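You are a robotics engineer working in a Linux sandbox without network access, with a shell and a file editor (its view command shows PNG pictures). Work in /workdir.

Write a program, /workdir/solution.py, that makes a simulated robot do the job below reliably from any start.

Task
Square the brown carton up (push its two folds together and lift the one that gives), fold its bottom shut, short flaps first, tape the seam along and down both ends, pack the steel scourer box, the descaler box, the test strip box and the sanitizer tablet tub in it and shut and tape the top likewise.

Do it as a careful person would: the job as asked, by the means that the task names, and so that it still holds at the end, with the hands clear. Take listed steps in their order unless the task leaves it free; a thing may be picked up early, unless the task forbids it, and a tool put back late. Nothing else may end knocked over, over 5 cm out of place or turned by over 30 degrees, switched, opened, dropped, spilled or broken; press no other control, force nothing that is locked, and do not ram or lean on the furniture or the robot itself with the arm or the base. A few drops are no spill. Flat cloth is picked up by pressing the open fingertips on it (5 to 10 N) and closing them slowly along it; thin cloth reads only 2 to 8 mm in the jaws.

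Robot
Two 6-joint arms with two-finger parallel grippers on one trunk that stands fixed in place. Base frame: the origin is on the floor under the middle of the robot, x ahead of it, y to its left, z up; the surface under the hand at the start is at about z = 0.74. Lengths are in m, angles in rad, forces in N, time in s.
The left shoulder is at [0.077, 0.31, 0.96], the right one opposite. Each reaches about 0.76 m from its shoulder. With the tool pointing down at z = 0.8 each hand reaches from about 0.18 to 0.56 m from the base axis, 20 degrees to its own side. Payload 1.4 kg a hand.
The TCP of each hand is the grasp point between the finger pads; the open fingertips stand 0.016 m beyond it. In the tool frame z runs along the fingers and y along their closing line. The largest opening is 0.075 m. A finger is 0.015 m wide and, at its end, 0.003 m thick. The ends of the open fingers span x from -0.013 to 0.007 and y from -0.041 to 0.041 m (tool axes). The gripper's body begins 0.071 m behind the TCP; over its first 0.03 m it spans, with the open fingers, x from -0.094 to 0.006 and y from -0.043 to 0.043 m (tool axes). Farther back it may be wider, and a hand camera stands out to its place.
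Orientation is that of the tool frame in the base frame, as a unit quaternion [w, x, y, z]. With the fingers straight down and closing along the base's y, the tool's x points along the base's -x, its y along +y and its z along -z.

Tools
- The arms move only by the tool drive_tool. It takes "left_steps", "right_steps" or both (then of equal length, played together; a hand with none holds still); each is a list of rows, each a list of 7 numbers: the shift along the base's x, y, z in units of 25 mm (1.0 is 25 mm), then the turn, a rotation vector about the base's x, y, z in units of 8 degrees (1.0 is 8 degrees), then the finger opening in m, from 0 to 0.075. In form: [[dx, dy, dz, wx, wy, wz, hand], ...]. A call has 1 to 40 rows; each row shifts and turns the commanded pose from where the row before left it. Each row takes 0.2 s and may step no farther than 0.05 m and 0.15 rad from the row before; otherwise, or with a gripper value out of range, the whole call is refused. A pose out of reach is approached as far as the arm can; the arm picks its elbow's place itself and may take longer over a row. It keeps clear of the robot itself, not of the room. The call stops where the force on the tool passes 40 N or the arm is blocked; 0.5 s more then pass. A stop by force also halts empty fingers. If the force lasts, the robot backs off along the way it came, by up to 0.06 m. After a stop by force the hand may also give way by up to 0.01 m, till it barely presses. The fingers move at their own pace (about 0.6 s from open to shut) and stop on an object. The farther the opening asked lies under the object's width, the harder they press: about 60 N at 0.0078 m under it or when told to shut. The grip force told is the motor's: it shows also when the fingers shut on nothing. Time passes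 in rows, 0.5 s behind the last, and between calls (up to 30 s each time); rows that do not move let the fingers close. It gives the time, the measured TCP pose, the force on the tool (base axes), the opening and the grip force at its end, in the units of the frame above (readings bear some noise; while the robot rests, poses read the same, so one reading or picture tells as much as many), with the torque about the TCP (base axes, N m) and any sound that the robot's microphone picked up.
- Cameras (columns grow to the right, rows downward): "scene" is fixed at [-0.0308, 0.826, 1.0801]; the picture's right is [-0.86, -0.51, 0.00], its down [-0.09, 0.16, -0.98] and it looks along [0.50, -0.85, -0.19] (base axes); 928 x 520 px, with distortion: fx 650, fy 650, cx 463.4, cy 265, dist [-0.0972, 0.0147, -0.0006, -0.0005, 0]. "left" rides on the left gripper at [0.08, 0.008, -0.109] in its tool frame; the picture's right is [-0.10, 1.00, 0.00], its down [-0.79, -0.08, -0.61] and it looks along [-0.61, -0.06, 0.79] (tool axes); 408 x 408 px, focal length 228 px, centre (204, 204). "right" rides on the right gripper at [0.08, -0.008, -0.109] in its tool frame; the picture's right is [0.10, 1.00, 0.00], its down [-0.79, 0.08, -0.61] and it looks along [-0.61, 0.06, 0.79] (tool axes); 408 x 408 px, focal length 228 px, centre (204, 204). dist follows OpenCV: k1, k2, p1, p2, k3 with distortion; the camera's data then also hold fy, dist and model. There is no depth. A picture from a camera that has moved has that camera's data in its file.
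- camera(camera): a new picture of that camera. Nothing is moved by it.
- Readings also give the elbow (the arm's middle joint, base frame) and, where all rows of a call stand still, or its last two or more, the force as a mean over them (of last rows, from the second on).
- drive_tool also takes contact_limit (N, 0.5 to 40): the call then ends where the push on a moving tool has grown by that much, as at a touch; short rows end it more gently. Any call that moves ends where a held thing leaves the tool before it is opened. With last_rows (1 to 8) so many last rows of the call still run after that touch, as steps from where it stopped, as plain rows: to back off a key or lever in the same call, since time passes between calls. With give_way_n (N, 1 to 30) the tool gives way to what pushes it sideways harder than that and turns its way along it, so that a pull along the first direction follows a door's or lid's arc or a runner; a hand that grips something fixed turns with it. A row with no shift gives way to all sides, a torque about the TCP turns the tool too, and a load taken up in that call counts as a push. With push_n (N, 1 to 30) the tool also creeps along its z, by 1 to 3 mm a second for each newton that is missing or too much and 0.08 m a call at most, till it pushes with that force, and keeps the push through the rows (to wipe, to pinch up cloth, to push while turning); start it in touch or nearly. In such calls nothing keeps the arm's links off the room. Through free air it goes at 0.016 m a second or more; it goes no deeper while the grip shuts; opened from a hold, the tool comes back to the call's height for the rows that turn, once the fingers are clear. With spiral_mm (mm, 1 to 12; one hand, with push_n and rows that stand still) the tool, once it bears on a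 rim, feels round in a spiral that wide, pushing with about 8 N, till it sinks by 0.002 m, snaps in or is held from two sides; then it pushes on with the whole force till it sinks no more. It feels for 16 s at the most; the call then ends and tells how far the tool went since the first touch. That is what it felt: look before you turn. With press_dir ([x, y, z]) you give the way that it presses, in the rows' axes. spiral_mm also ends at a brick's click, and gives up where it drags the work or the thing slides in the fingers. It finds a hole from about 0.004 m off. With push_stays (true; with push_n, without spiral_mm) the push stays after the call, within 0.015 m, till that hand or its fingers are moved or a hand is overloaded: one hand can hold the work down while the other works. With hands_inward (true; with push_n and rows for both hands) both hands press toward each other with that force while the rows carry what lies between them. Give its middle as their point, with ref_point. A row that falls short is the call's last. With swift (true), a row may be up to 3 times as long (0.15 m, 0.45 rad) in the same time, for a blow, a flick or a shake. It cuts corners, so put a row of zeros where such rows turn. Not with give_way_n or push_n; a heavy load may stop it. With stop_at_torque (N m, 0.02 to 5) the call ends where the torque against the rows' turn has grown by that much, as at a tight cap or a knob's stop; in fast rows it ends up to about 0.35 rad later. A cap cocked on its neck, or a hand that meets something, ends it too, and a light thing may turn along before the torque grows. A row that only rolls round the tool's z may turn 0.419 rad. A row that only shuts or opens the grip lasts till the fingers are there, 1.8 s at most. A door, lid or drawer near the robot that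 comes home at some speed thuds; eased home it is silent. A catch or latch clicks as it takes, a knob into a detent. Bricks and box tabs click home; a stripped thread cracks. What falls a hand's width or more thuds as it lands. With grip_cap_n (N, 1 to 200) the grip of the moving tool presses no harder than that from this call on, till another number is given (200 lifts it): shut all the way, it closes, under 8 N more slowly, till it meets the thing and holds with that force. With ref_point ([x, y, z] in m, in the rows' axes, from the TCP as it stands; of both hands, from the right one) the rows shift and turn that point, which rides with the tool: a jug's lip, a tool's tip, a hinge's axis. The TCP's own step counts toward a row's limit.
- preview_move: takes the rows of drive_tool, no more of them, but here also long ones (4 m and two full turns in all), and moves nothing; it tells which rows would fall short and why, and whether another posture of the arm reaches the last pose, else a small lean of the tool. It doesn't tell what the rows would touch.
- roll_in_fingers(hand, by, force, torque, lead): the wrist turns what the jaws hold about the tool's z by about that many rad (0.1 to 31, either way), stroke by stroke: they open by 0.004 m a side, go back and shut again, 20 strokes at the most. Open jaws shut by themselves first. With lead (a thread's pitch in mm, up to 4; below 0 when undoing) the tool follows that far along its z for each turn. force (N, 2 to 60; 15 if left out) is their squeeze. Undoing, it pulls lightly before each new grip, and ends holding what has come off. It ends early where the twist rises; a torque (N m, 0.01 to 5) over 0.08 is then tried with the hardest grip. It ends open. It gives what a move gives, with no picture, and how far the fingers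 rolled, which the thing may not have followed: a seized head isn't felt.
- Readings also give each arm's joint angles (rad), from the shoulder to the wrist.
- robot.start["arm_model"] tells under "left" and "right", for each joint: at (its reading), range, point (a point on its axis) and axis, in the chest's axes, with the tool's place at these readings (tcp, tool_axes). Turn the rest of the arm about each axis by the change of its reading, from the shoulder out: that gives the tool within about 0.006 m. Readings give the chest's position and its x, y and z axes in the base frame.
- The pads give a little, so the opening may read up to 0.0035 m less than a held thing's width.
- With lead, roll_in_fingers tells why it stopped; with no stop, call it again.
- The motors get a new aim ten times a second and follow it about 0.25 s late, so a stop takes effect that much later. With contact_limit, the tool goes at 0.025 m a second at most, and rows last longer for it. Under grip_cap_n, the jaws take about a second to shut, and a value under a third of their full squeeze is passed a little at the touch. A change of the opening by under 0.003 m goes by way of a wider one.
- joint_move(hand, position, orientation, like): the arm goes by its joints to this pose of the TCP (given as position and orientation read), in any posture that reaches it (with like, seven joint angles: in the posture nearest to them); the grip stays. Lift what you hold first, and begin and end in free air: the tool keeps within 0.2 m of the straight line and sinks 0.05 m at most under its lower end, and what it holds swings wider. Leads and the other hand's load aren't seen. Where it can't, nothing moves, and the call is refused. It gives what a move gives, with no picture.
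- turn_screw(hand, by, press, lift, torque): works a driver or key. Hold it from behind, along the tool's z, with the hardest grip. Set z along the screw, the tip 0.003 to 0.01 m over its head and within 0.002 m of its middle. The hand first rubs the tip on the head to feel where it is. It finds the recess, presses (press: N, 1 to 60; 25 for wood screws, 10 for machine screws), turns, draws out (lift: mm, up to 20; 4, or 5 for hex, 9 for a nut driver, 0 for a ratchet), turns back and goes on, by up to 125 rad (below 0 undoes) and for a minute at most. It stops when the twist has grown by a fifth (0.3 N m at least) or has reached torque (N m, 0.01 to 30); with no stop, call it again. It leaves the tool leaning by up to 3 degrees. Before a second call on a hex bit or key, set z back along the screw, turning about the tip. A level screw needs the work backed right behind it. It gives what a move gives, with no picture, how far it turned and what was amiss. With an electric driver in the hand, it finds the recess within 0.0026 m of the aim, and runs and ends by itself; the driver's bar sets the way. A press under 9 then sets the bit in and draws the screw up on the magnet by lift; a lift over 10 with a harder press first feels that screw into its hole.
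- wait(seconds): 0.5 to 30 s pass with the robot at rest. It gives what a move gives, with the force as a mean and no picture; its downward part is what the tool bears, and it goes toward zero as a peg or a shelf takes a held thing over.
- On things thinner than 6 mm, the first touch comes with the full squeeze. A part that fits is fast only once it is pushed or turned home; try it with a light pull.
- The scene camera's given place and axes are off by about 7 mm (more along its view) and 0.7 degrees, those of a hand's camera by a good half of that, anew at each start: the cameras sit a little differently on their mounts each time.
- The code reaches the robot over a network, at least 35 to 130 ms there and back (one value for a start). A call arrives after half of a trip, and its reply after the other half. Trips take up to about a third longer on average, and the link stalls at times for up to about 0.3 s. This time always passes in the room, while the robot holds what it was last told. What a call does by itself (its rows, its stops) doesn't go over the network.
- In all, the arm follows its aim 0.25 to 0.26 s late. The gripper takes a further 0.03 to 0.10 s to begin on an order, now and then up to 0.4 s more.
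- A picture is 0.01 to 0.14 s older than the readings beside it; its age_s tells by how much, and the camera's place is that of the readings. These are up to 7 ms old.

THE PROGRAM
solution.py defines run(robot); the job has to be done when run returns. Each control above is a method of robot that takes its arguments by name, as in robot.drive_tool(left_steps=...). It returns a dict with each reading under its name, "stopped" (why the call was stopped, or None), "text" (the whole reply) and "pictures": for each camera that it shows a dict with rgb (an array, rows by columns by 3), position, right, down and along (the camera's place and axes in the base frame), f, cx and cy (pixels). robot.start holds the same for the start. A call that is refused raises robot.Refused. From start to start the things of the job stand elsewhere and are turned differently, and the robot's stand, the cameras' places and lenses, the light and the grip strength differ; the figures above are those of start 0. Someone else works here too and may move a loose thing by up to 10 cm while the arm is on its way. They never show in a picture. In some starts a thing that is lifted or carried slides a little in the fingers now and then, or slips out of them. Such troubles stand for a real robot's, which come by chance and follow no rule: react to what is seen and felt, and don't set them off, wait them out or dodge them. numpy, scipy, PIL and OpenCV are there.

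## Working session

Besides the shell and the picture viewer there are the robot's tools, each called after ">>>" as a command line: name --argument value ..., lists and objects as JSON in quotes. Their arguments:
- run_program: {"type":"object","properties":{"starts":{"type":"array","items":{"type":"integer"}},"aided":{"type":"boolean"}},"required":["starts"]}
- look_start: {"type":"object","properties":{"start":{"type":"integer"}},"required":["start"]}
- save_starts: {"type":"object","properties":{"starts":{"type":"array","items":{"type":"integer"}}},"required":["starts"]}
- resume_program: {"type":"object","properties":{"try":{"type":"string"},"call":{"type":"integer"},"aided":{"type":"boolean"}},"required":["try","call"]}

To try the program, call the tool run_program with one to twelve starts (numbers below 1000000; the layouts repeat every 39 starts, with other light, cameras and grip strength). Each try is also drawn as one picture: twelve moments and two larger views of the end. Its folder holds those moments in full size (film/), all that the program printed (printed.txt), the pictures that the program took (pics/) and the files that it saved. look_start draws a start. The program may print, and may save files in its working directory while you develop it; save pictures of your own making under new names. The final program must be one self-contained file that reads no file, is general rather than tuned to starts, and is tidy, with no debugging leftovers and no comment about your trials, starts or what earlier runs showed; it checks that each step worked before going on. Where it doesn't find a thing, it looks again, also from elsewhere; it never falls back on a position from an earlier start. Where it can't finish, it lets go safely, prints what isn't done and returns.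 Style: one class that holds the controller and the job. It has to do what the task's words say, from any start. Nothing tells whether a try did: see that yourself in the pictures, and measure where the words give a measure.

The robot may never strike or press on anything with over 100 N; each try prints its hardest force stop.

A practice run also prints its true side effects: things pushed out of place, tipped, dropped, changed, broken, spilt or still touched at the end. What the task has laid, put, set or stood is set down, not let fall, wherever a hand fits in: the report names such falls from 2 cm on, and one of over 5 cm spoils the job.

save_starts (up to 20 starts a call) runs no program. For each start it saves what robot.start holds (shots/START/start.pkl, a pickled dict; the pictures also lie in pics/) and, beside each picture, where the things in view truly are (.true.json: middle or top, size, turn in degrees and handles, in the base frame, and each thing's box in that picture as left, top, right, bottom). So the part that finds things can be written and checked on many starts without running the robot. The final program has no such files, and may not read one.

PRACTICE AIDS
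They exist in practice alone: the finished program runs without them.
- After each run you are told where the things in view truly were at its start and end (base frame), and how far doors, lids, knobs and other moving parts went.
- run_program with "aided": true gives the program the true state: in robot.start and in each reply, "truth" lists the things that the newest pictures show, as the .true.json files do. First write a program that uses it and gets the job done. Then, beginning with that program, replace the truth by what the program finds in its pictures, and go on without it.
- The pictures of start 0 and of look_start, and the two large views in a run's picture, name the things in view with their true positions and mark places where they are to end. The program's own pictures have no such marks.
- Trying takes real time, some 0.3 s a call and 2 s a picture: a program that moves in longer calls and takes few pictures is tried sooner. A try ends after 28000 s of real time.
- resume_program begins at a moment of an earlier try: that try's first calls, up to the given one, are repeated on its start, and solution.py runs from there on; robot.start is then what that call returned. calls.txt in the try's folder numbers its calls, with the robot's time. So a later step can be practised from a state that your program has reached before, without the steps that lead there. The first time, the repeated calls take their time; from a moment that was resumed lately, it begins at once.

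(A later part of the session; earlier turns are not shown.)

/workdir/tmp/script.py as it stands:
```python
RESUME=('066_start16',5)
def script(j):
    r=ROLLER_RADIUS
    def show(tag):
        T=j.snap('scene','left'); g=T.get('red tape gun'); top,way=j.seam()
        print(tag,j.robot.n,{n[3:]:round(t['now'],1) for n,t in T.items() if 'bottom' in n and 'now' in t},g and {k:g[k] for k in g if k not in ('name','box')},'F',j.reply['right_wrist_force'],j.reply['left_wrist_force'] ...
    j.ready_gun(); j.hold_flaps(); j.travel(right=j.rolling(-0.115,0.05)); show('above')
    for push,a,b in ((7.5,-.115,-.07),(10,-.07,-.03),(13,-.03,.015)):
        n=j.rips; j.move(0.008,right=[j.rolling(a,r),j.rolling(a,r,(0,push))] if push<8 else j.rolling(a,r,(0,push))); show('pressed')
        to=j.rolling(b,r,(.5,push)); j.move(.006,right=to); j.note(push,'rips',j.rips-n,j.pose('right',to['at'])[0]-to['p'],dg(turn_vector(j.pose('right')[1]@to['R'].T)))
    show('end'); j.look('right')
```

```bash
cd /workdir; ls; wc -l src/*.py; cat b.sh; cat tmp/da.sh
```

```text
__pycache__
b.sh
crop.py
dev
dry.py
last.sh
mk.sh
mont.py
pics
r.sh
runs
shots
solution.py
src
src_old_1820
src_old_1900
src_old_2215
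start0
tmp
   521 src/a_head.py
   192 src/b_ctl.py
   101 src/b_plan.py
   246 src/c_see.py
   294 src/d_fold.py
   162 src/e_tape.py
   154 src/f_pack.py
   125 src/g_job.py
   134 src/z_dev.py
  1929 total
#!/bin/bash
# ./b.sh <<E (RESUME=..., def script(j)) E  -> solution.py
cat > tmp/script.py; cat src/[a-z]_*.py tmp/script.py > solution.py; python3 -m py_compile solution.py
#!/bin/bash
# da.sh first last [layouts]
a=$1; b=$2; shift 2; L=(${@:-$(seq 0 38 | grep -v '^12$')}); n=${#L[@]}
(timeout 570 python3 tmp/dryall.py $a $b ${L[@]:0:$((n/2))} > tmp/d0.txt 2>&1 &  timeout 570 python3 tmp/dryall.py $a $b ${L[@]:$((n/2))} > tmp/d1.txt 2>&1; wait); cat tmp/d0.txt tmp/d1.txt | cut -c1-230
```

```bash
cd /workdir; cat src/d_fold.py
```

```text
    # ------------------------------------------------------------------ the carton

    def model(self, **changes):
        return carton_model(**{**self.carton, **changes})

    def note_carton(self, **changes):
        """Keep the carton's state, and a block round it for the arms to keep clear of."""
        self.carton.update(changes)
        axes = rz(self.carton['yaw'])
        corners = self.model().reshape(-1, 3) @ axes
        self.obstacles['carton'] = [block(axes @ (corners.max(0) + corners.min(0)) / 2, np.ptp(corners, axis=0), axes)]

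    def carton_axes(self):
        """The middle of the walls, the direction along the long walls to the right, and the one away from the robot."""
        return self.model()[::3].mean((0, 1)), heading(self.carton['yaw']), heading(self.carton['yaw'] + np.pi / 2)

    def carton_pose(self):
        return np.array([self.carton[key] for key in ('x', 'y', 'yaw')])

    def outward(self, hand, point):
        return unit((point - arm_base(hand)) * [1, 1, 0])

    def work_spot(self):
        return self.free_spot((0.26, 0.28), WORK_SPOT, np.array([0.04, 0.05, 0.15]))

    def plan_squaring(self, shift, but):
        """A left fingertip stands against the left fold; the outer right one, in the notch of the right fold, takes that round.

        Before that the two move the carton ahead by `shift`. The left one is lifted for it: pushed along the table, it would jam.
        """
        middle, u, v = self.carton_axes()
        start = max(self.carton['corner'], rad(2))
        #        angle, whether shifted, most push along the rising wall, height on the left
        stages = ((0, 0, 6, 0), (0, 0, 5, 0.004), (0, 1, 5, 0.004), (0, 1, 6, 0), *((angle, 1, 20, 0) for angle in (0, 7, 12, 22, 35, 50, 60)),
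                  (68, 1, 7, 0.02), *((angle, 1, 7, 0.032) for angle in (78, 92, 103, 113, 123, 131)), *((angle, 1, 2, 0) for angle in (120, 107, 95)))
        model = functools.cache(self.model)

        def plan(along, away, *lean):
            paths = dict(left=[], right=[])
            for angle, shifted, most, height in stages:
                t = max(rad(angle), start)
                fold = np.array([middle[0] + shifted * shift, middle[1], TABLE]) - (LENGTH + WIDTH * np.cos(start)) / 2 * u
                wall, way = np.cos(t) * u + np.sin(t) * UP, np.cos(t) * UP - np.sin(t) * u
                push = min(most, np.interp(t, rad([7, 12, 22, 35, 50]), [19, 17, 13, 9, 7]))
                force = (0.6 + 1.5 * min(t, 1)) * min(1, push / 7) * way - push * wall
                x, y, _ = fold + (LENGTH * u + WIDTH * wall) / 2
                there = model(x=x, y=y, corner=t)
                leans = (*blend(lean[:6], np.interp(angle, [60, 80], [0, 1])), *blend(lean[6:], min(t / rad(90), 1)), 20)
                R = [np.c_[v, -u, UP] @ rz(rad(swing)) @ rx(rad(over)) @ ry(-rad(tilt)) @ DOWN for swing, tilt, over in np.reshape(leans, (2, 3))]
                left = dict(p=fold + along * v + height * UP - 0.003 * u, R=R[0], w=0, at=TIP, avoid=there,
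                            F=-0.9 * (force @ u) * u - 4 * (height == 0) * UP)
                if angle > 60:
                    left['p'] += height / np.tan(t) * u
                right = dict(p=fold + along * v + (LENGTH - 0.004) * u + (WIDTH - 0.004) * wall + 0.004 * UP, R=R[1], w=OPEN, at=OUTER_TIP, F=force)
                if not paths['left']:
                    for hand, to, out in (('left', left, -0.006 * u), ('right', right, 0.024 * wall)):
                        paths[hand] = [dict(to, p=to['p'] + out + lift * UP, F=np.zeros(3)) for lift in (0.05, 0.003)]
                if angle > 92:
                    left.update(p=fold + away * v - 0.17 * u + 0.09 * UP, F=np.zeros(3))
                paths['left'].append(left)
                paths['right'].append(right)
            return paths

        return self.planned(plan, [0, -0.03, 0, -5 if shift else 18, -31, 0, 18, -40] + [0, 5] * 2, [0.012, 0.03, 5, 16, 3, 15, 16, 8] + [8, 12] * 2, but)

    def seat_fingertips(self, paths, k, wall, height):
        """Push the folds lightly together as at waypoint k, and shift the paths to where they are felt; tells whether they are."""
        notch = np.r_[paths['right'][k]['p'][:2], height]
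        self.move(0.005, right=dict(p=notch + 0.012 * wall, at=OUTER_TIP))
        self.settle('right', within=0.0007)
        self.move(0.004, right=dict(p=notch - 0.008 * wall, at=OUTER_TIP))
        self.move(left=dict(F=paths['left'][k]['F'] * [0.7, 0.7, 1], at=TIP), right=dict(F=-6 * wall, at=OUTER_TIP))
        found = {hand: self.pose(hand, path[k]['at'])[0] - path[k]['p'] for hand, path in paths.items()}
        self.note('found', found['left'], found['right'], 'h', A(height, self.pose('right', OUTER_TIP)[0][2] - height))
        if (found['right'] - found['left']) @ wall < -0.013:
            return False
        for hand, path in paths.items():
            for to in path:
                to['p'] = to['p'] + found[hand]
        return True

    def square_up(self):
        """Push the folds together, lift the one that gives and bend it well past square, since the card springs back."""
        middle, u, _ = self.carton_axes()
        start = max(self.carton['corner'], rad(2))
        wall, ajar = np.cos(start) * u + np.sin(start) * UP, start > rad(5)
        shift = max(0, PLATFORM[..., 0].max() + 0.02 - self.model()[..., 0].min())
        try:
            paths = self.plan_squaring(shift, ['carton'])
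        except Failed:
            paths = self.plan_squaring(shift, ['carton', *ITEMS])
        self.approach(paths)
        self.follow(paths, 1, 2, step=0.008)
        self.move(left=dict(F=-4 * UP, at=TIP))
        self.move(0.005, right=dict(p=np.r_[paths['right'][1]['p'][:2], TABLE - 0.006], at=OUTER_TIP))
        table = self.pose('right', OUTER_TIP)[0][2]
        k, height = 2 if shift > 0.003 else 5, WIDTH * np.sin(start) if ajar else self.notch_height
        for _ in range(5):
            if self.seat_fingertips(paths, k, wall, table + height):
                self.follow(paths, k + 1, 8, step=0.005)
                self.follow(paths, 8, 11, step=0.008)
                span = np.subtract(*[(read('right', OUTER_TIP)[0] - read('left', TIP)[0]) @ u for read in (self.pose, self.aimed)])
                self.note('span', A(span))
                if abs(span) < 0.012:
                    break
                self.follow({hand: path[9:4:-1] for hand, path in paths.items()}, step=0.01)
                k, height = 5, height + (0.003 if ajar else 0.0015) * np.sign(span)
            else:
                height -= 0.005 if ajar else 0.002
            self.notch_height = self.notch_height if ajar else height
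            self.move(0.008, left=dict(F=-4 * UP, at=TIP), right=dict(p=paths['right'][k]['p'] + 0.015 * wall, F=np.zeros(3), at=OUTER_TIP))
        else:
            raise Failed('the fold does not give')
        for k in range(11, 20):
            self.persist(paths, k, step=0.01)
        self.reply = self.robot.wait(seconds=8)
        self.follow(paths, 20)
        self.move(0.008, right=dict(p=paths['right'][-1]['p'] + 0.015 * u + 0.035 * UP, F=np.zeros(3), at=OUTER_TIP))
        x, y, _ = middle + [shift, 0, 0] - WIDTH * np.cos(start) / 2 * u
        self.note_carton(x=x, y=y, corner=rad(90))

    def stand_up(self):
        """The left hand takes the lying carton by the upper one of its near flaps, and tips it over its far edge."""
        roll, first, last = self.carton['roll'], self.carton_pose(), self.work_spot()
        #        share of the way, tilt, lift, gap
        stages = ((0, 0, 0, 0.055), (0, 0, 0, 0), (0.05, 12, 0, 0), (0.2, 25, 0, 0), (0.4, 40, 0.003, 0), (0.6, 55, 0.005, 0), (0.8, 70, 0.005, 0),
                  (1, 83, 0.005, 0), (1, 90, 0.003, 0), (1, 90, 0, 0), (1, 90, 0, 0.06))
        models = [self.model(x=x, y=y, yaw=yaw, roll=roll - rad(tilt)) + lift * UP
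                  for share, tilt, lift, _ in stages for x, y, yaw in [first + share * (last - first)]]

        def plan(along, swing, bend):
            path = []
            for (share, tilt, _, gap), there in zip(stages, models):
                axes = rz(first[2] + share * (last - first)[2]) @ rx(-rad(tilt))
                hinge = there[::3].mean((0, 1)) + axes @ [along, -HEIGHT / 2, FLANK - BOARD / 2]
                flap = axes @ rx(-rad(bend) * (1 - tilt / 90))
                R = frame(flap @ heading(rad(90 - swing)), flap @ heading(rad(180 - swing)))
                path.append(dict(p=hinge - (FLAP - 0.016) * (flap if tilt else axes)[:, 1] - gap * R[:, 2], R=R, w=0.065 if tilt else OPEN, avoid=there))
            return dict(left=path)

        self.park('right')
        paths = self.planned(plan, [-0.03, 42, 15], [0.02, 8, 5], but=['carton'])
        for to in paths['left'][2:-1]:
            to['w'] = 0
        self.approach(paths)
        self.follow(paths, 1, 2)
        try:
            self.move(rows=4, left=dict(w=0))
            if not self.grips('left'):
                raise Failed('the flap is not in the fingers')
            self.follow(paths, 2, 9, step=0.02)
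            self.follow(paths, 9, 10, step=0.006)
        finally:
            self.move(rows=3, left=dict(w=0.05))
        self.follow(paths, 10)
        self.note_carton(x=last[0], y=last[1], yaw=last[2], roll=roll - np.pi / 2)

    def carry_carton(self, tipping):
        """Squeeze the end walls and slide the carton to the work spot, or lift it and turn its near side up on the way.

        Two left fingertips turn it, a right one is its bearing.
        """
        roll, first, last = self.carton['roll'], self.carton_pose(), self.work_spot()
        low, high = self.carton_axes()[0][2], TABLE + 0.185
        down = self.model(roll=roll - np.pi / 2)[::3].mean((0, 1))[2]
        if tipping:
            last += 0.06 * heading(last[2] + np.pi / 2)
            way = ((low + 0.03, 0, 0), (high - 0.015, 0.1, 15), (high, 0.5, 45), (high - 0.005, 1, 75), (down + 0.02, 1, 90))
        else:
            low = down = max(low, TABLE + 0.085)
            way = [(low + 0.004, share, 0) for share in np.linspace(0, 1, 5)]
        #        height, share of the way, turn, gap, squeeze
        stages = ((low + 0.06, 0, 0, 0.04, 0), (low, 0, 0, 0.02, 0), (low, 0, 0, 0, 0), (low, 0, 0, 0, 8), *((*stage, 0, 8) for stage in way),
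                  *((down, 1, 90 * tipping, *grip) for grip in ((0, 8), (0, 0), (0.025, 0))), (down + 0.04, 1, 75 * tipping, 0.05, 0))
        model = functools.cache(self.model)

        def plan(cone, start, *bearing):
            left, right = [], []
            for height, share, turned, gap, squeeze in stages:
                x, y, yaw = first + share * (last - first)
                u, v = heading(yaw), heading(yaw + np.pi / 2)
                p = np.array([x, y, height])
                lean = np.sin(rad(start - turned)) * v - np.cos(rad(start - turned)) * UP
                there = model(x=x, y=y, yaw=yaw, roll=roll - rad(turned))
                there = there + (height - there[::3].mean((0, 1))[2]) * UP * (squeeze > 0) * tipping
                left.append(dict(p=p - (END + gap) * u, R=frame(np.cos(rad(cone)) * u + np.sin(rad(cone)) * lean, lean), w=0.06, at=TIP,
                                 F=squeeze * u, avoid=there))
                right.append(dict(p=p + (END + gap) * u, R=pointing(-u, *blend(bearing, turned / 90)), w=0, at=TIP, F=-squeeze * u, avoid=there))
            return dict(left=left, right=right)

        paths = self.planned(plan, [35, 50] + [35, -45, 0] * 2, [8, 25] + [15, 15, 30] * 2, but=['carton'])
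        self.approach(paths)
        self.follow(paths, 1, 2)
        self.follow(paths, 2, 4, step=0.008)
        self.follow(paths, 4, 9, step=0.02)
        self.follow(paths, 9, 12, step=0.008)
        self.follow(paths, 12)
        self.note_carton(x=last[0], y=last[1], yaw=last[2], roll=roll - np.pi / 2 * tipping)

    def fold_short_flaps(self, furthest):
        """One hand each bends the short flaps in, well past level, so that they stay about level."""
        middle, u, v = self.carton_axes()
        end = upper_end(self.carton)
        #        angle, gap, push
        stages = ((0, 0.03, 0), (0, 0, 0), (20, 0, 2.5), (45, 0, 5), (75, 0, 4.5), (105, 0, 4.5), (furthest - 20, 0, 4), (furthest, 0, 4),
                  (120, 0, 2), (90, 0, 0), (75, 0.03, 0), (70, 0.1, 0))
        models = [self.model(**{end: pairs(0, angle + 3)}) for angle, _, _ in stages]

        def plan(*lean):
            paths = {}
            for hand, ends in zip(SIDE, np.reshape(lean, (2, 6))):
                inward, paths[hand] = SIDE[hand] * u, []
                for (angle, gap, push), there in zip(stages, models):
                    flap, face = np.cos(rad(angle)) * UP + np.sin(rad(angle)) * inward, np.sin(rad(angle)) * UP - np.cos(rad(angle)) * inward
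                    p = middle + (HEIGHT / 2 - 0.004) * UP - (END - BOARD / 2) * inward + 0.052 * flap + (BOARD / 2 + gap) * face
                    paths[hand].append(dict(p=p, R=pointing(inward, *blend(ends, angle / furthest)), w=0, at=TIP, F=-push * face, avoid=there))
            return paths

        paths = self.planned(plan, [35, 0, 0, 75, 0, 0] * 2, [25, 40, 60, 20, 40, 60] * 2, but=['carton'])
        self.approach(paths)
        self.follow(paths, 1, 8)
        self.reply = self.robot.wait(seconds=8)
        short = max(self.pose(hand, TIP)[0][2] - self.aimed(hand, TIP)[0][2] for hand in SIDE)
        self.follow(paths, 8)
        if short > 0.025:
            raise Failed('a short flap does not go down')
        self.note_carton(**{end: pairs(0, 90)})

    def fold_long_flaps(self):
        """The left hand bends the far flap in, the right hand the near one, just opposite each other."""
        middle, u, v = self.carton_axes()
        end = upper_end(self.carton)
        #        angle, gap, push
        stages = ((0, 0.025, 0), (0, 0, 0), (10, 0, 5), *((angle, 0, 5.5) for angle in (20, 30, 40, 50, 62, 75, 89)), (70, 0, 2), (53, 0, 0), (50, 0.035, 0))
        models = [self.model(**{end: pairs(angle + 3, 90)}) for angle, _, _ in stages]

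        def plan(along, *lean):
            paths = {}
            for hand, ends in zip(SIDE, np.reshape(lean, (2, 6))):
                inward, paths[hand] = -SIDE[hand] * v, []
                for (angle, gap, push), there in zip(stages, models):
                    flap, face = np.cos(rad(angle)) * UP + np.sin(rad(angle)) * inward, np.sin(rad(angle)) * UP - np.cos(rad(angle)) * inward
                    p = middle + HEIGHT / 2 * UP + along * u - (FLANK - BOARD / 2) * inward + 0.06 * flap + (BOARD / 2 + gap) * face
                    paths[hand].append(dict(p=p, R=pointing(SIDE[hand] * u, *blend(ends, angle / 90)), w=0, at=TIP, way=-face, avoid=there,
                                            F=-push * (face + 0.2 * min(1, (90 - angle) / 25) * flap)))
            return paths

        paths = self.planned(plan, [-0.02, 45, -50, 0, 50, -20, 0, 45, -60, 0, 50, -30, 0], [0.02] + [25, 40, 60, 20, 40, 60] * 2, but=['carton'])
        self.approach(paths)
        self.follow(paths, 1, 2)
        self.settle(*SIDE, within=0.003, tries=2)
        if not self.push(paths, 2, 10):
            self.follow(paths, 1, 2)
            self.follow(paths, 0, 1)
            raise Failed('the long flaps catch on the short ones')
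        self.reply = self.robot.wait(seconds=5)
        self.follow(paths, 10)
        self.note_carton(**{end: pairs(50, 90)})

    def turn_round(self):
        """Turn the shut carton by half a turn on the table: two fingertips push it round at opposite corners."""
        left_to_turn = np.pi
        while left_to_turn > rad(6):
            middle, _, _ = self.carton_axes()
            yaw, height = self.carton['yaw'], self.obstacles['carton'][0][:, 2].max() - 0.022
            #           place of the fingertip on the carton, direction of its push
            contacts = [(rz(k * np.pi) @ place, rz(k * np.pi) @ way) for k in (0, 1)
                        for place, way in (([0.085, -FLANK, 0], [0, 1, 0]), ([END, 0.052, 0], [-1, 0, 0]))]
            facing = [(yaw + np.arctan2(-way[1], -way[0])) % (2 * np.pi) for _, way in contacts]
            place, way = contacts[np.argmin(facing)]
            stroke = min(left_to_turn, rad(127) - min(facing))
            shares = (0, 0, 0, 0.17, 0.33, 0.5, 0.67, 0.83, 1, 1, 1)
            offsets = ((0.02, 0.05), (0.02, 0), *[(0, 0)] * 7, (0.015, 0), (0.02, 0.05))
            models = [self.model(yaw=yaw + share * stroke) for share in shares]

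            def plan(*lean):
                paths = {}
                for hand, ends in zip(SIDE, np.reshape(lean, (2, 6))):
                    paths[hand] = []
                    for share, (gap, lift), there in zip(shares, offsets, models):
                        axes = SIDE[hand] * rz(yaw + share * stroke)
                        p = np.r_[middle[:2], height + lift] + axes @ (place - gap * way)
                        paths[hand].append(dict(p=p, R=pointing(self.outward(hand, p), *blend(ends, share)), w=0, at=TIP,
                                                F=0.7 * (gap == 0) * axes @ way, avoid=there))
                return paths

            paths = self.planned(plan, [60, 0, 0] * 4, [20, 40, 50] * 4, but=['carton'])
            self.approach(paths)
            self.follow(paths, 1)
            self.note_carton(yaw=yaw + stroke)
            self.find_carton()
            left_to_turn -= self.carton['yaw'] - yaw
        self.note_carton(yaw=self.carton['yaw'] - np.pi)
```

```bash
cd /workdir; cat src/g_job.py src/b_plan.py src/z_dev.py
```

```text
    # ------------------------------------------------------------------ the job

    def attempt(self, step, *arguments):
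        """Run a step and tell whether it got through. If not, the hands are taken back."""
        try:
            step(*arguments)
            return True
        except (Failed, self.robot.Refused) as failure:
            print(f'Trouble: {failure}.')
            self.withdraw()
            return False

    def insist(self, step, *arguments):
        if not any(self.attempt(step, *arguments) for _ in range(3)):
            raise Failed('a step has failed three times')

    def square(self):
        for _ in range(4):
            self.attempt(self.square_up)
            self.find_carton(*(dict(corner=rad(angle)) for angle in (2, 30, 55, 75, 88)))
            if self.carton['corner'] > rad(78):
                self.squared = True
                return
        raise Failed('the carton does not stay square')

    def roll_to(self, roll):
        for _ in range(6):
            before = self.carton['roll']
            if abs(before - roll) < 0.1:
                return
            if abs(np.cos(before)) > 0.5:
                self.attempt(self.carry_carton, True)
            elif self.carton['corner'] < rad(75):
                self.square()
            else:
                self.attempt(self.stand_up)
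            self.find_carton(dict(roll=before), dict(roll=before - np.pi / 2))
        raise Failed('the carton does not turn over')

    def centre_carton(self):
        """Slide the carton back if it has wandered off the work spot."""
        off = self.carton_pose() - self.work_spot()
        if np.linalg.norm(off[:2]) > 0.035 or abs(off[2]) > rad(14):
            self.attempt(self.carry_carton, False)
            self.find_carton()

    def fold_flaps(self):
        end = upper_end(self.carton)
        for _ in range(6):
            if self.carton[end][::2].max() < rad(18):
                folded = self.attempt(self.fold_short_flaps, 158 if self.unpacked else 141)
                self.find_carton(*self.foldings([0], [10, 90]))
                if not folded:
                    continue
            self.centre_carton()
            self.attempt(self.fold_long_flaps)
            self.find_carton(*self.foldings([5, 28, 52], [90]))
            if self.carton[end][::2].min() > rad(40):
                return
        raise Failed('the flaps do not stay folded')

    def make_stick(self, step):
        """Run a taping step until the tape is there. A gun that sits askew in the fingers misses the seam: aim beside it, then take it anew."""
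        for usual in (self.aside, 0):
            for self.aside in (usual, usual + 0.012, usual - 0.012):
                if self.attempt(step):
                    return
                self.find_tape()
            self.insist(self.put_gun, self.gun_stand)
        raise Failed('the tape does not stick')

    def tape(self):
        """Tape the right half of the seam and the right end, turn the carton round and do the same again."""
        for half in range(2):
            self.centre_carton()
            self.aside = 0
            self.make_stick(self.tape_seam)
            self.make_stick(self.tape_end)
            if not half:
                self.turn_round()

    def pack(self):
        self.centre_carton()
        self.find_items(self.unpacked)
        for _ in range(20):
            if not self.unpacked:
                return
            self.park('left')
            if not self.attempt(self.pack_next):
                self.find_carton()
                self.find_packed()
                self.find_items(self.unpacked[:1])
        raise Failed(f'the {self.unpacked[0]} cannot be packed')

    def return_gun(self):
        for _ in range(3):
            self.insist(self.put_gun, self.gun_home)
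            self.move(rows=2, right=dict(w=OPEN))
            self.find_gun(self.gun_home, [self.look('right')])
            if self.gun_is_at(self.gun_home, 0.025):
                return self.park(*SIDE)
        raise Failed('the tape gun does not come to lie in its place')

    def stages(self):
        return [('finding the things', self.insist, self.survey), ('laying the tape gun ready', self.insist, self.stand_gun),
                ('squaring the carton up', self.square), ('turning its bottom up', self.roll_to, -np.pi),
                ('folding its bottom shut', self.fold_flaps), ('taping its bottom', self.tape),
                ('standing it upright', self.roll_to, -2 * np.pi), ('packing it', self.pack),
                ('folding its top shut', self.fold_flaps), ('taping its top', self.tape), ('putting the tape gun back', self.return_gun)]

    def work(self):
        """Do the job. Where it cannot be finished, put the gun back, take the hands away and tell what is left."""
        stages = self.stages()
        for k, (_, step, *arguments) in enumerate(stages):
            try:
                step(*arguments)
            except Exception as failure:
                print(f'Giving up: {failure}. Not done:', '; '.join(name for name, *_ in stages[k:]) + '.')
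                self.attempt(self.withdraw)
                if self.gun_home is not None:
                    self.attempt(self.return_gun)
                self.attempt(self.park, *SIDE)
                return
        print('The carton is packed, shut and taped.')

    # ------------------------------------------------------------------ planning

    def slabs(self, *but):
        return np.array([s for name, slabs in self.obstacles.items() if name not in but for s in slabs])

    def balls(self, hand, joints, openings):
        centres, radii, keep = arm_balls(hand, joints + self.errors[hand][:6], openings, self.held[hand])
        return centres + self.errors[hand][6:9], radii, keep

    def postures(self, hand, path):
        """The motor angles at each of these waypoints."""
        if 'q' in path[0]:
            return np.array([to['q'] for to in path])
        p = np.array([to['p'] - to['R'] @ to['at'] if 'at' in to else to['p'] for to in path])
        return inverse(hand, p - self.errors[hand][6:9], np.array([to['R'] for to in path])) - self.errors[hand][:6]

    def shortfalls(self, paths, fixed):
        """By how much these paths lack joint range and clearance: 0 is ample, from 1 on they cannot be run.

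        The robot stops short of its platform and its own arms by its readings, so those gaps count without their errors.
        A waypoint's `avoid` holds blocks that stand there at that moment only, `spare` a gap for the fingertips too.
        """
        lacks, balls = {}, {}
        for hand in SIDE:
            path = paths.get(hand) or [dict(q=self.aim[hand])]
            a = self.postures(hand, path)
            centres, radii, keep = self.balls(hand, a, [to.get('w', self.opening[hand]) for to in path])
            p, _, (shoulder, elbow, *_) = forward(hand, a)
            as_read = centres - (self.place(hand, a)[0] - p)[:, None]
            balls[hand] = centres, as_read, radii
            if hand not in paths:
                continue
            room, wanted = gaps(centres, fixed), np.maximum(keep, [[to.get('spare', -1)] for to in path])
            if 'avoid' in path[0]:
                blocks = [to.get('avoid', path[0]['avoid']) for to in path]
                room = np.minimum(room, gaps(centres, np.array([np.resize(b, (max(map(len, blocks)), 8, 3)) for b in blocks])))
            own = np.stack([shoulder + f * (elbow - shoulder) for f in np.linspace(0, 1, 7)] + [shoulder - 0.05 * UP, shoulder - 0.1 * UP], 1)
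            lacks[hand, 'joints'] = np.c_[np.maximum(LOW + 0.16 - a, a + 0.16 - HIGH) / 0.15, (0.8 - a[:, 2]) / 0.4]
            lacks[hand, 'things'] = (wanted + radii - room) / np.maximum(wanted, 0.008)
            lacks[hand, 'platform'] = (0.027 + radii - gaps(as_read, PLATFORM)) / 0.015
            posts = np.r_[MAST, arm_base(other(hand)) + np.outer([-0.08, -0.04, 0, 0.04], UP)]
            lacks[hand, 'posts'] = (0.085 + radii - distances(as_read, posts).min(2)) / 0.022
            lacks[hand, 'own arm'] = (0.09 - (distances(as_read, own).min(2) - radii)[:, :len(TOOL_BALLS)].min(1)) / 0.028
            lacks[hand, 'jumps'] = np.abs(np.diff(a, axis=0)) - (9 if 'apart' in path[0] else 1.2)
        (*left, left_radii), (*right, right_radii) = balls.values()
        lacks['other arm'] = (0.028 + left_radii - (np.minimum(*map(distances, left, right)) - right_radii).min(2)) / 0.026
        self.lacks = lacks
        return np.maximum(np.concatenate([lack.ravel() for lack in lacks.values()]), 0)

    def choose(self, plan, usual, spread, but=(), tries=6):
        """The parameters near the usual ones for which `plan` gives paths with ample room, and their worst shortfall."""
        fixed, usual, spread = self.slabs(*but), np.asarray(usual, float), np.asarray(spread, float)
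        random, best = np.random.default_rng(0), None
        for k in range(tries):
            fit = least_squares(lambda x: np.r_[self.shortfalls(plan(*(usual + spread * x)), fixed), 0.3 * x],
                                random.uniform(-1.8, 1.8, len(usual)) * (k > 0), bounds=(-2, 2), max_nfev=25, ftol=0.003)
            best = fit if best is None or fit.cost < best.cost else best
            worst = best.fun[:-len(usual)].max()
            if worst < 0.5:
                break
        return usual + spread * best.x, worst

    def planned(self, plan, usual, spread, but=()):
        x, worst = self.choose(plan, usual, spread, but)
        if worst > 1:
            raise Failed('there is no room for the arms')
        return plan(*x)

    def free_spot(self, size, usual, spread):
        """A pose near the usual one at which a footprint of this size is on the table, clear of other things and of the gun's own place."""
        things = self.slabs('table', 'carton')
        home = gun_slabs(*self.gun_home)
        rim = np.array([(a, b, 0) for a in np.linspace(-1, 1, 9) for b in np.linspace(-1, 1, 9) if 1 in (abs(a), abs(b))]) * [*size, 0] / 2

        def misfit(x):
            spot = usual + spread * x
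            points = rim @ rz(spot[2]).T + [spot[0], spot[1], TABLE + 0.02]
            lacks = np.r_[(0.025 - gaps(points, things)) / 0.005, (self.edge + 0.11 - spot[0]) / 0.01, -gaps(points, home) / 0.015 * self.squared]
            return np.r_[np.maximum(lacks, 0), x]

        return usual + spread * least_squares(misfit, np.zeros(3)).x

    def approach(self, paths):
        self.travel(**{hand: path[0] for hand, path in paths.items()})

    def travel(self, **goals):
        """Bring the hands through free air to these waypoints, round whatever stands between."""
        ends = {h: self.postures(h, [to])[0] for h, to in goals.items()}
        widths = {h: to.get('w', self.opening[h]) for h, to in goals.items()}

        def plan(*x):
            paths = {}
            for (hand, end), bends in zip(ends.items(), np.reshape(x, (-1, 2, 6))):
                f = np.linspace(0, 1, 13)[1:, None]
                way = self.aim[hand] + f * (end - self.aim[hand]) + np.sin(np.pi * f * [1, 2]) @ bends
                paths[hand] = [dict(q=q, w=np.interp(t, [0.3, 0.7], [self.opening[hand], widths[hand]]), spare=min(0.025, 0.15 * min(t, 1 - t)))
                               for q, t in zip(way, f[:, 0])]
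            return paths

        self.move(step=0.04, **self.planned(plan, np.zeros(12 * len(goals)), np.full(12 * len(goals), 0.4)))

import pickle, os, sys, traceback, time
np.set_printoptions(precision=4, suppress=True, linewidth=200)
LOG = open('log.txt', 'a', buffering=1) if not globals().get('OFFLINE') else open(os.devnull, 'w')
def mm(v): return np.round(np.asarray(v) * 1e3).astype(int).tolist()
def dg(v): return np.round(np.degrees(v)).astype(int).tolist()
class Spy:
    def __init__(s, r, n): s.r = r; s.n = n; s.start = r.start; s.Refused = r.Refused; s.last = []; s.t = 0
    def __getattr__(s, k):
        def f(**kw):
            o = getattr(s.r, k)(**kw); s.n += 1; s.t = o.get('t', s.t)
            if k == 'camera': s.last.append(o)
            else:
                s.last = []
                extra = [l for l in o['text'].split('\n') if not l.startswith(('left_', 'right_', 't:', 'chest', 'stops so far', 'stopped in', 'left joints', 'right joints'))]
                extra = [l for l in extra if 'heard' not in l or re.sub(r'heard|rip|snap|at|[^a-z]', '', l)]
                if extra or o['stopped']: print('  >>', s.n, o['stopped'] or '', *extra, file=LOG)
            return o
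        return f
def caller(k=2):
    f = sys._getframe(k)
    while f.f_code.co_name in ('follow', 'persist', 'look_at', '<listcomp>', 'approach', 'look', 'planned', 'choose', 'f'): f = f.f_back
    return f.f_code.co_name
class Dev(CartonJob):
    dry = False; trust = True; hover = False
    def grips(s, h): return s.dry or CartonJob.grips(s, h)
    def note(s, *a): print('  ', s.robot.n, *[mm(x) if isinstance(x, np.ndarray) else x for x in a], file=LOG)
    def ck(s, name):
        d = {k: v for k, v in s.__dict__.items() if k not in ('robot', 'lacks')}
        if not s.dry: pickle.dump((s.robot.n, d), open(f'ck_{name}.pkl', 'wb'))
        print('CK', name, s.robot.n, 't=%.0f' % s.robot.t, file=LOG)
    def things(s): return {t['name'].replace('brown carton', 'bc'): t for o in s.robot.last for t in o.get('truth', [])}
    def snap(s, *cams):
        for c in cams: s.robot.camera(camera=c)
        return s.things()
    def look(s, hand):
        if s.dry: return dict(hand=hand)
        v = CartonJob.look(s, hand); T = {t['name'].replace('brown carton', 'bc'): t for t in s.robot.last[-1].get('truth', [])}
        d = {k: x for k, x in v.items() if k not in ('chroma', 'hidden', 'rgb')}
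        pickle.dump(dict(d, png=cv2.imencode('.png', v['rgb'])[1], truth=T, carton=dict(s.carton), errors=s.errors, gunpose=s.gun, items=dict(s.items), grasp=s.grasp, tag=caller(), n=s.robot.n), open('view_%04d.pkl' % s.robot.n, 'wb')); return v
    def st(s, tag, *hands, at=(0, 0, 0)):
        for h in hands:
            p, R = s.pose(h, at); p1, R1 = s.aimed(h, at)
            s.note(tag, h[0], p, 'e', p - p1, dg(turn_vector(R @ R1.T)), 'F', s.reply[h + '_wrist_force'], 'w', s.reply[h + '_width'])
    def follow(s, paths, first=0, last=None, step=0.015):
        CartonJob.follow(s, paths, first, last, step)
        if not s.dry: s.note(caller(), first, last, *[x for h, p in paths.items() for at in [p[first:last][-1].get('at', (0, 0, 0))] for x in (h[0], s.pose(h, at)[0] - s.aimed(h, at)[0])])
    def push(s, paths, first=0, last=None, **k):
        n = s.robot.n; ok = CartonJob.push(s, paths, first, last, **k)
        if not s.dry: s.note('push', ok, s.robot.n - n, 'calls', *[x for h, p in paths.items() for to in [p[first:last][-1]] for x in (h[0], s.pose(h, to['at'])[0] - to['p'], np.round(s.wrench[h][:3], 1).tolist())])
        return ok
    def approach(s, paths):
        CartonJob.approach(s, paths)
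        if s.hover and not s.dry: s.look('left')
    def choose(s, plan, usual, *a, **k):
        t = time.time(); x, worst = CartonJob.choose(s, plan, usual, *a, **k); name = getattr(plan, 'func', plan).__qualname__.split('.')[1]
        s.worst = getattr(s, 'worst', {}); why = s.why(plan(*x), k.get('but', a[1] if len(a) > 1 else ())) if worst > .6 else ''
        if name != 'plan_carry': s.worst[name] = max(s.worst.get(name, (0, '')), (worst, why))
        if name not in ('travel', 'plan_carry', 'look_at', 'hold_flaps', 'back_carton') or worst > .7 and name != 'plan_carry' or worst < .9 and name == 'plan_carry': s.note('plan', name, *(['%.3g' % v for v in x] if name != 'travel' else []), '| %.2f %.1fs' % (worst, time.time() - t), why)
        return x, worst
    def why(s, paths, but):
        s.shortfalls(paths, s.slabs(*but))
        out = [(l.max(), f'{k if isinstance(k, str) else k[0][0] + " " + k[1]} {[int(i) for i in np.unravel_index(l.argmax(), l.shape)]}') for k, l in s.lacks.items() if l.size]
        return '; '.join('%s %.1f' % (n, v) for v, n in sorted(out)[::-1][:2])
    def attempt(s, step, *a):
        def logged(*a):
            try: step(*a)
            except Failed as e: s.note('FAILED', step.__name__, e, [(f.name, f.lineno) for f in traceback.extract_tb(e.__traceback__)][1:]); print(s.robot.n, step.__name__, end=' '); raise
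        return CartonJob.attempt(s, logged, *a)
    def true_carton(s, T):
        c = dict(s.carton); p = None
        for a, b in (('bc left wall', 'bc right wall'), ('bc', 'bc back wall')):
            if a in T and b in T: p = (np.array(T[a]['centre']) + T[b]['centre']) / 2
        if p is None or 'bc' not in T: return None
        yaw = rad(T['bc']['yaw']); c.update(x=p[0], y=p[1], yaw=yaw + np.pi * np.round((c['yaw'] - yaw) / np.pi), z=p[2])
        for n in ('left', 'right'):
            if f'bc {n} wall' in T: c['corner'] = rad(T[f'bc {n} wall']['now'])
        for end in ('bottom', 'top'):
            f = lambda *ns: [T[f'bc {n} {end} flap']['now'] for n in ns if f'bc {n} {end} flap' in T]
            c[end] = pairs(*[np.mean(f(*ns) or [np.degrees(c[end][k])]) for k, ns in enumerate((('front', 'back'), ('left', 'right')))])
        return c
    def make_out_carton(s, views, otherwise):
        if s.dry: return True
        t = time.process_time(); was = dict(s.carton); ok = CartonJob.make_out_carton(s, views, otherwise); t = time.process_time() - t; got = dict(s.carton); s.carton = was
        T = s.snap('scene') if s.robot.last and 'truth' in s.robot.last[-1] else {}; c = s.true_carton(T); s.carton = got
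        end = upper_end(s.carton); s.note('carton', ok, int(s.info[0]), float(s.info[1]), '%.1fs' % t, 'at', mm([got['x'], got['y']]), dg([got['yaw'], got['roll'], got['corner']]), dg(got[end]), 'moved', mm([got['x'] - was['x'], got['y'] - was['y']]), dg(got['yaw'] - was['yaw']))
        if c:
            z = c.pop('z'); pickle.dump((T, c, [otherwise]), open('true_%04d.pkl' % s.robot.n, 'wb'))
            s.note('   true: err', mm([got['x'] - c['x'], got['y'] - c['y']]), dg([got['yaw'] - c['yaw'], got['corner'] - c['corner']]), 'z', mm(z - carton_model(**c)[::3].mean((0, 1))[2]), {n[3:].replace(' flap', '').replace('bottom', 'b'): round(t['now']) for n, t in sorted(T.items()) if t.get('now', 0) > 3 and n not in ('bc back wall', 'bc right wall')})
            if not s.trust:
                c['roll'] = min([was['roll']] + [o['roll'] for o in otherwise if 'roll' in o], key=lambda r: abs(z - carton_model(**dict(c, roll=r))[::3].mean((0, 1))[2]))
                s.note_carton(**c); return True
        return ok
    def find_tape(s):
        t = CartonJob.find_tape(s); s.note('tape', ''.join('#' if x else '.' for x in t)); return t
    def find_packed(s):
        if s.dry: m, u, v = s.carton_axes(); s.look_at(np.r_[m[:2], TABLE + 0.03], right=INSIDE_VIEW); s.unpacked.pop(0); return
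        CartonJob.find_packed(s); m, u, v = s.carton_axes()
        s.note('inside: unpacked', [n[:4] for n in s.unpacked], *[x for n, t in s.things().items() if n in ITEMS and n not in s.unpacked for x in (n[:4], (t['centre'] - m) @ np.c_[u, v], mm(t['centre'][2] - TABLE), t['tilt'])])
    def make_out_gun(s, views, near):
        if s.dry: return True
        ok = CartonJob.make_out_gun(s, views, near); t = s.things().get('red tape gun')
        s.note('gun', ok, caller(3), *([s.gun[:2], dg(s.gun[2]), 'moved', s.gun[:2] - near[:2]] if ok else []), *(['err', s.gun[:2] - t['centre'][:2], dg(s.gun[2] - rad(t['yaw'])), 'tilt', t['tilt']] if ok and t else []))
        return ok
    def make_out_item(s, views, name, **k):
        if s.dry: return True
        was = s.items.get(name); ok = CartonJob.make_out_item(s, views, name, **k); t = s.things().get(name)
        if ok and s.items[name] is not was or caller() == 'carry_item':
            p, yaw, size = s.items[name]
            s.note('item', name[:8], ok, caller(), p[:2], dg(yaw), 'SIDE' * (size != ITEMS[name]), *(['moved', (p - was[0])[:2]] if was else []), *(['err', p[:2] - t['centre'][:2], round((np.degrees(yaw) - t['yaw'] + 90) % 180 - 90)] if t else []))
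        return ok
    def move(s, *a, **k):
        n = s.rips; CartonJob.move(s, *a, **k); c = caller()
        if c in ('tape_seam', 'tape_end') and not s.dry and isinstance(k.get('right'), dict):
            to = k['right']; top, way = s.seam(); ax = np.c_[way, np.cross(UP, way), UP]
            s.note(c, (to['p'] - top) @ ax, 'e', (s.pose('right', to['at'])[0] - to['p']) @ ax, 'l', (s.pose('left', TIP)[0] - s.aimed('left', TIP)[0]) @ ax, 'w', s.reply['right_width'], 'rips', s.rips - n)
        if s.dry and c in ('tape_seam', 'tape_end'): s.rips += 1
    def chain(s, first=0, last=None):
        for k, (name, step, *a) in list(enumerate(s.stages()))[first:last]:
            s.stage = name; print('==', k, name, file=LOG); step(*a); s.ck(k + 1)
def which(j):
    p = j.robot.start['right_position']
    return min(range(39), key=lambda k: np.abs(np.subtract(pickle.load(open(f'/workdir/shots/{k}/start.pkl', 'rb'))['right_position'], p)).sum())
def Rx(d): return rx(rad(d))
def Ry(d): return ry(rad(d))
def Rz(d): return rz(rad(d))
def A(*x): return np.array(x, float)
def run(robot):
    n = 0; d = None
    if RESUME: n, d = pickle.load(open('/workdir/runs/%s/ck_%s.pkl' % RESUME, 'rb'))
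    j = Dev(Spy(robot, n))
    if d: j.__dict__.update(d); j.reply = robot.start if 'left_position' in robot.start else j.reply
    try: script(j); print('done', j.robot.n)
    except Exception as e: print(traceback.format_exc(), file=LOG); print('END', j.robot.n, getattr(j, 'stage', ''), repr(e))
```

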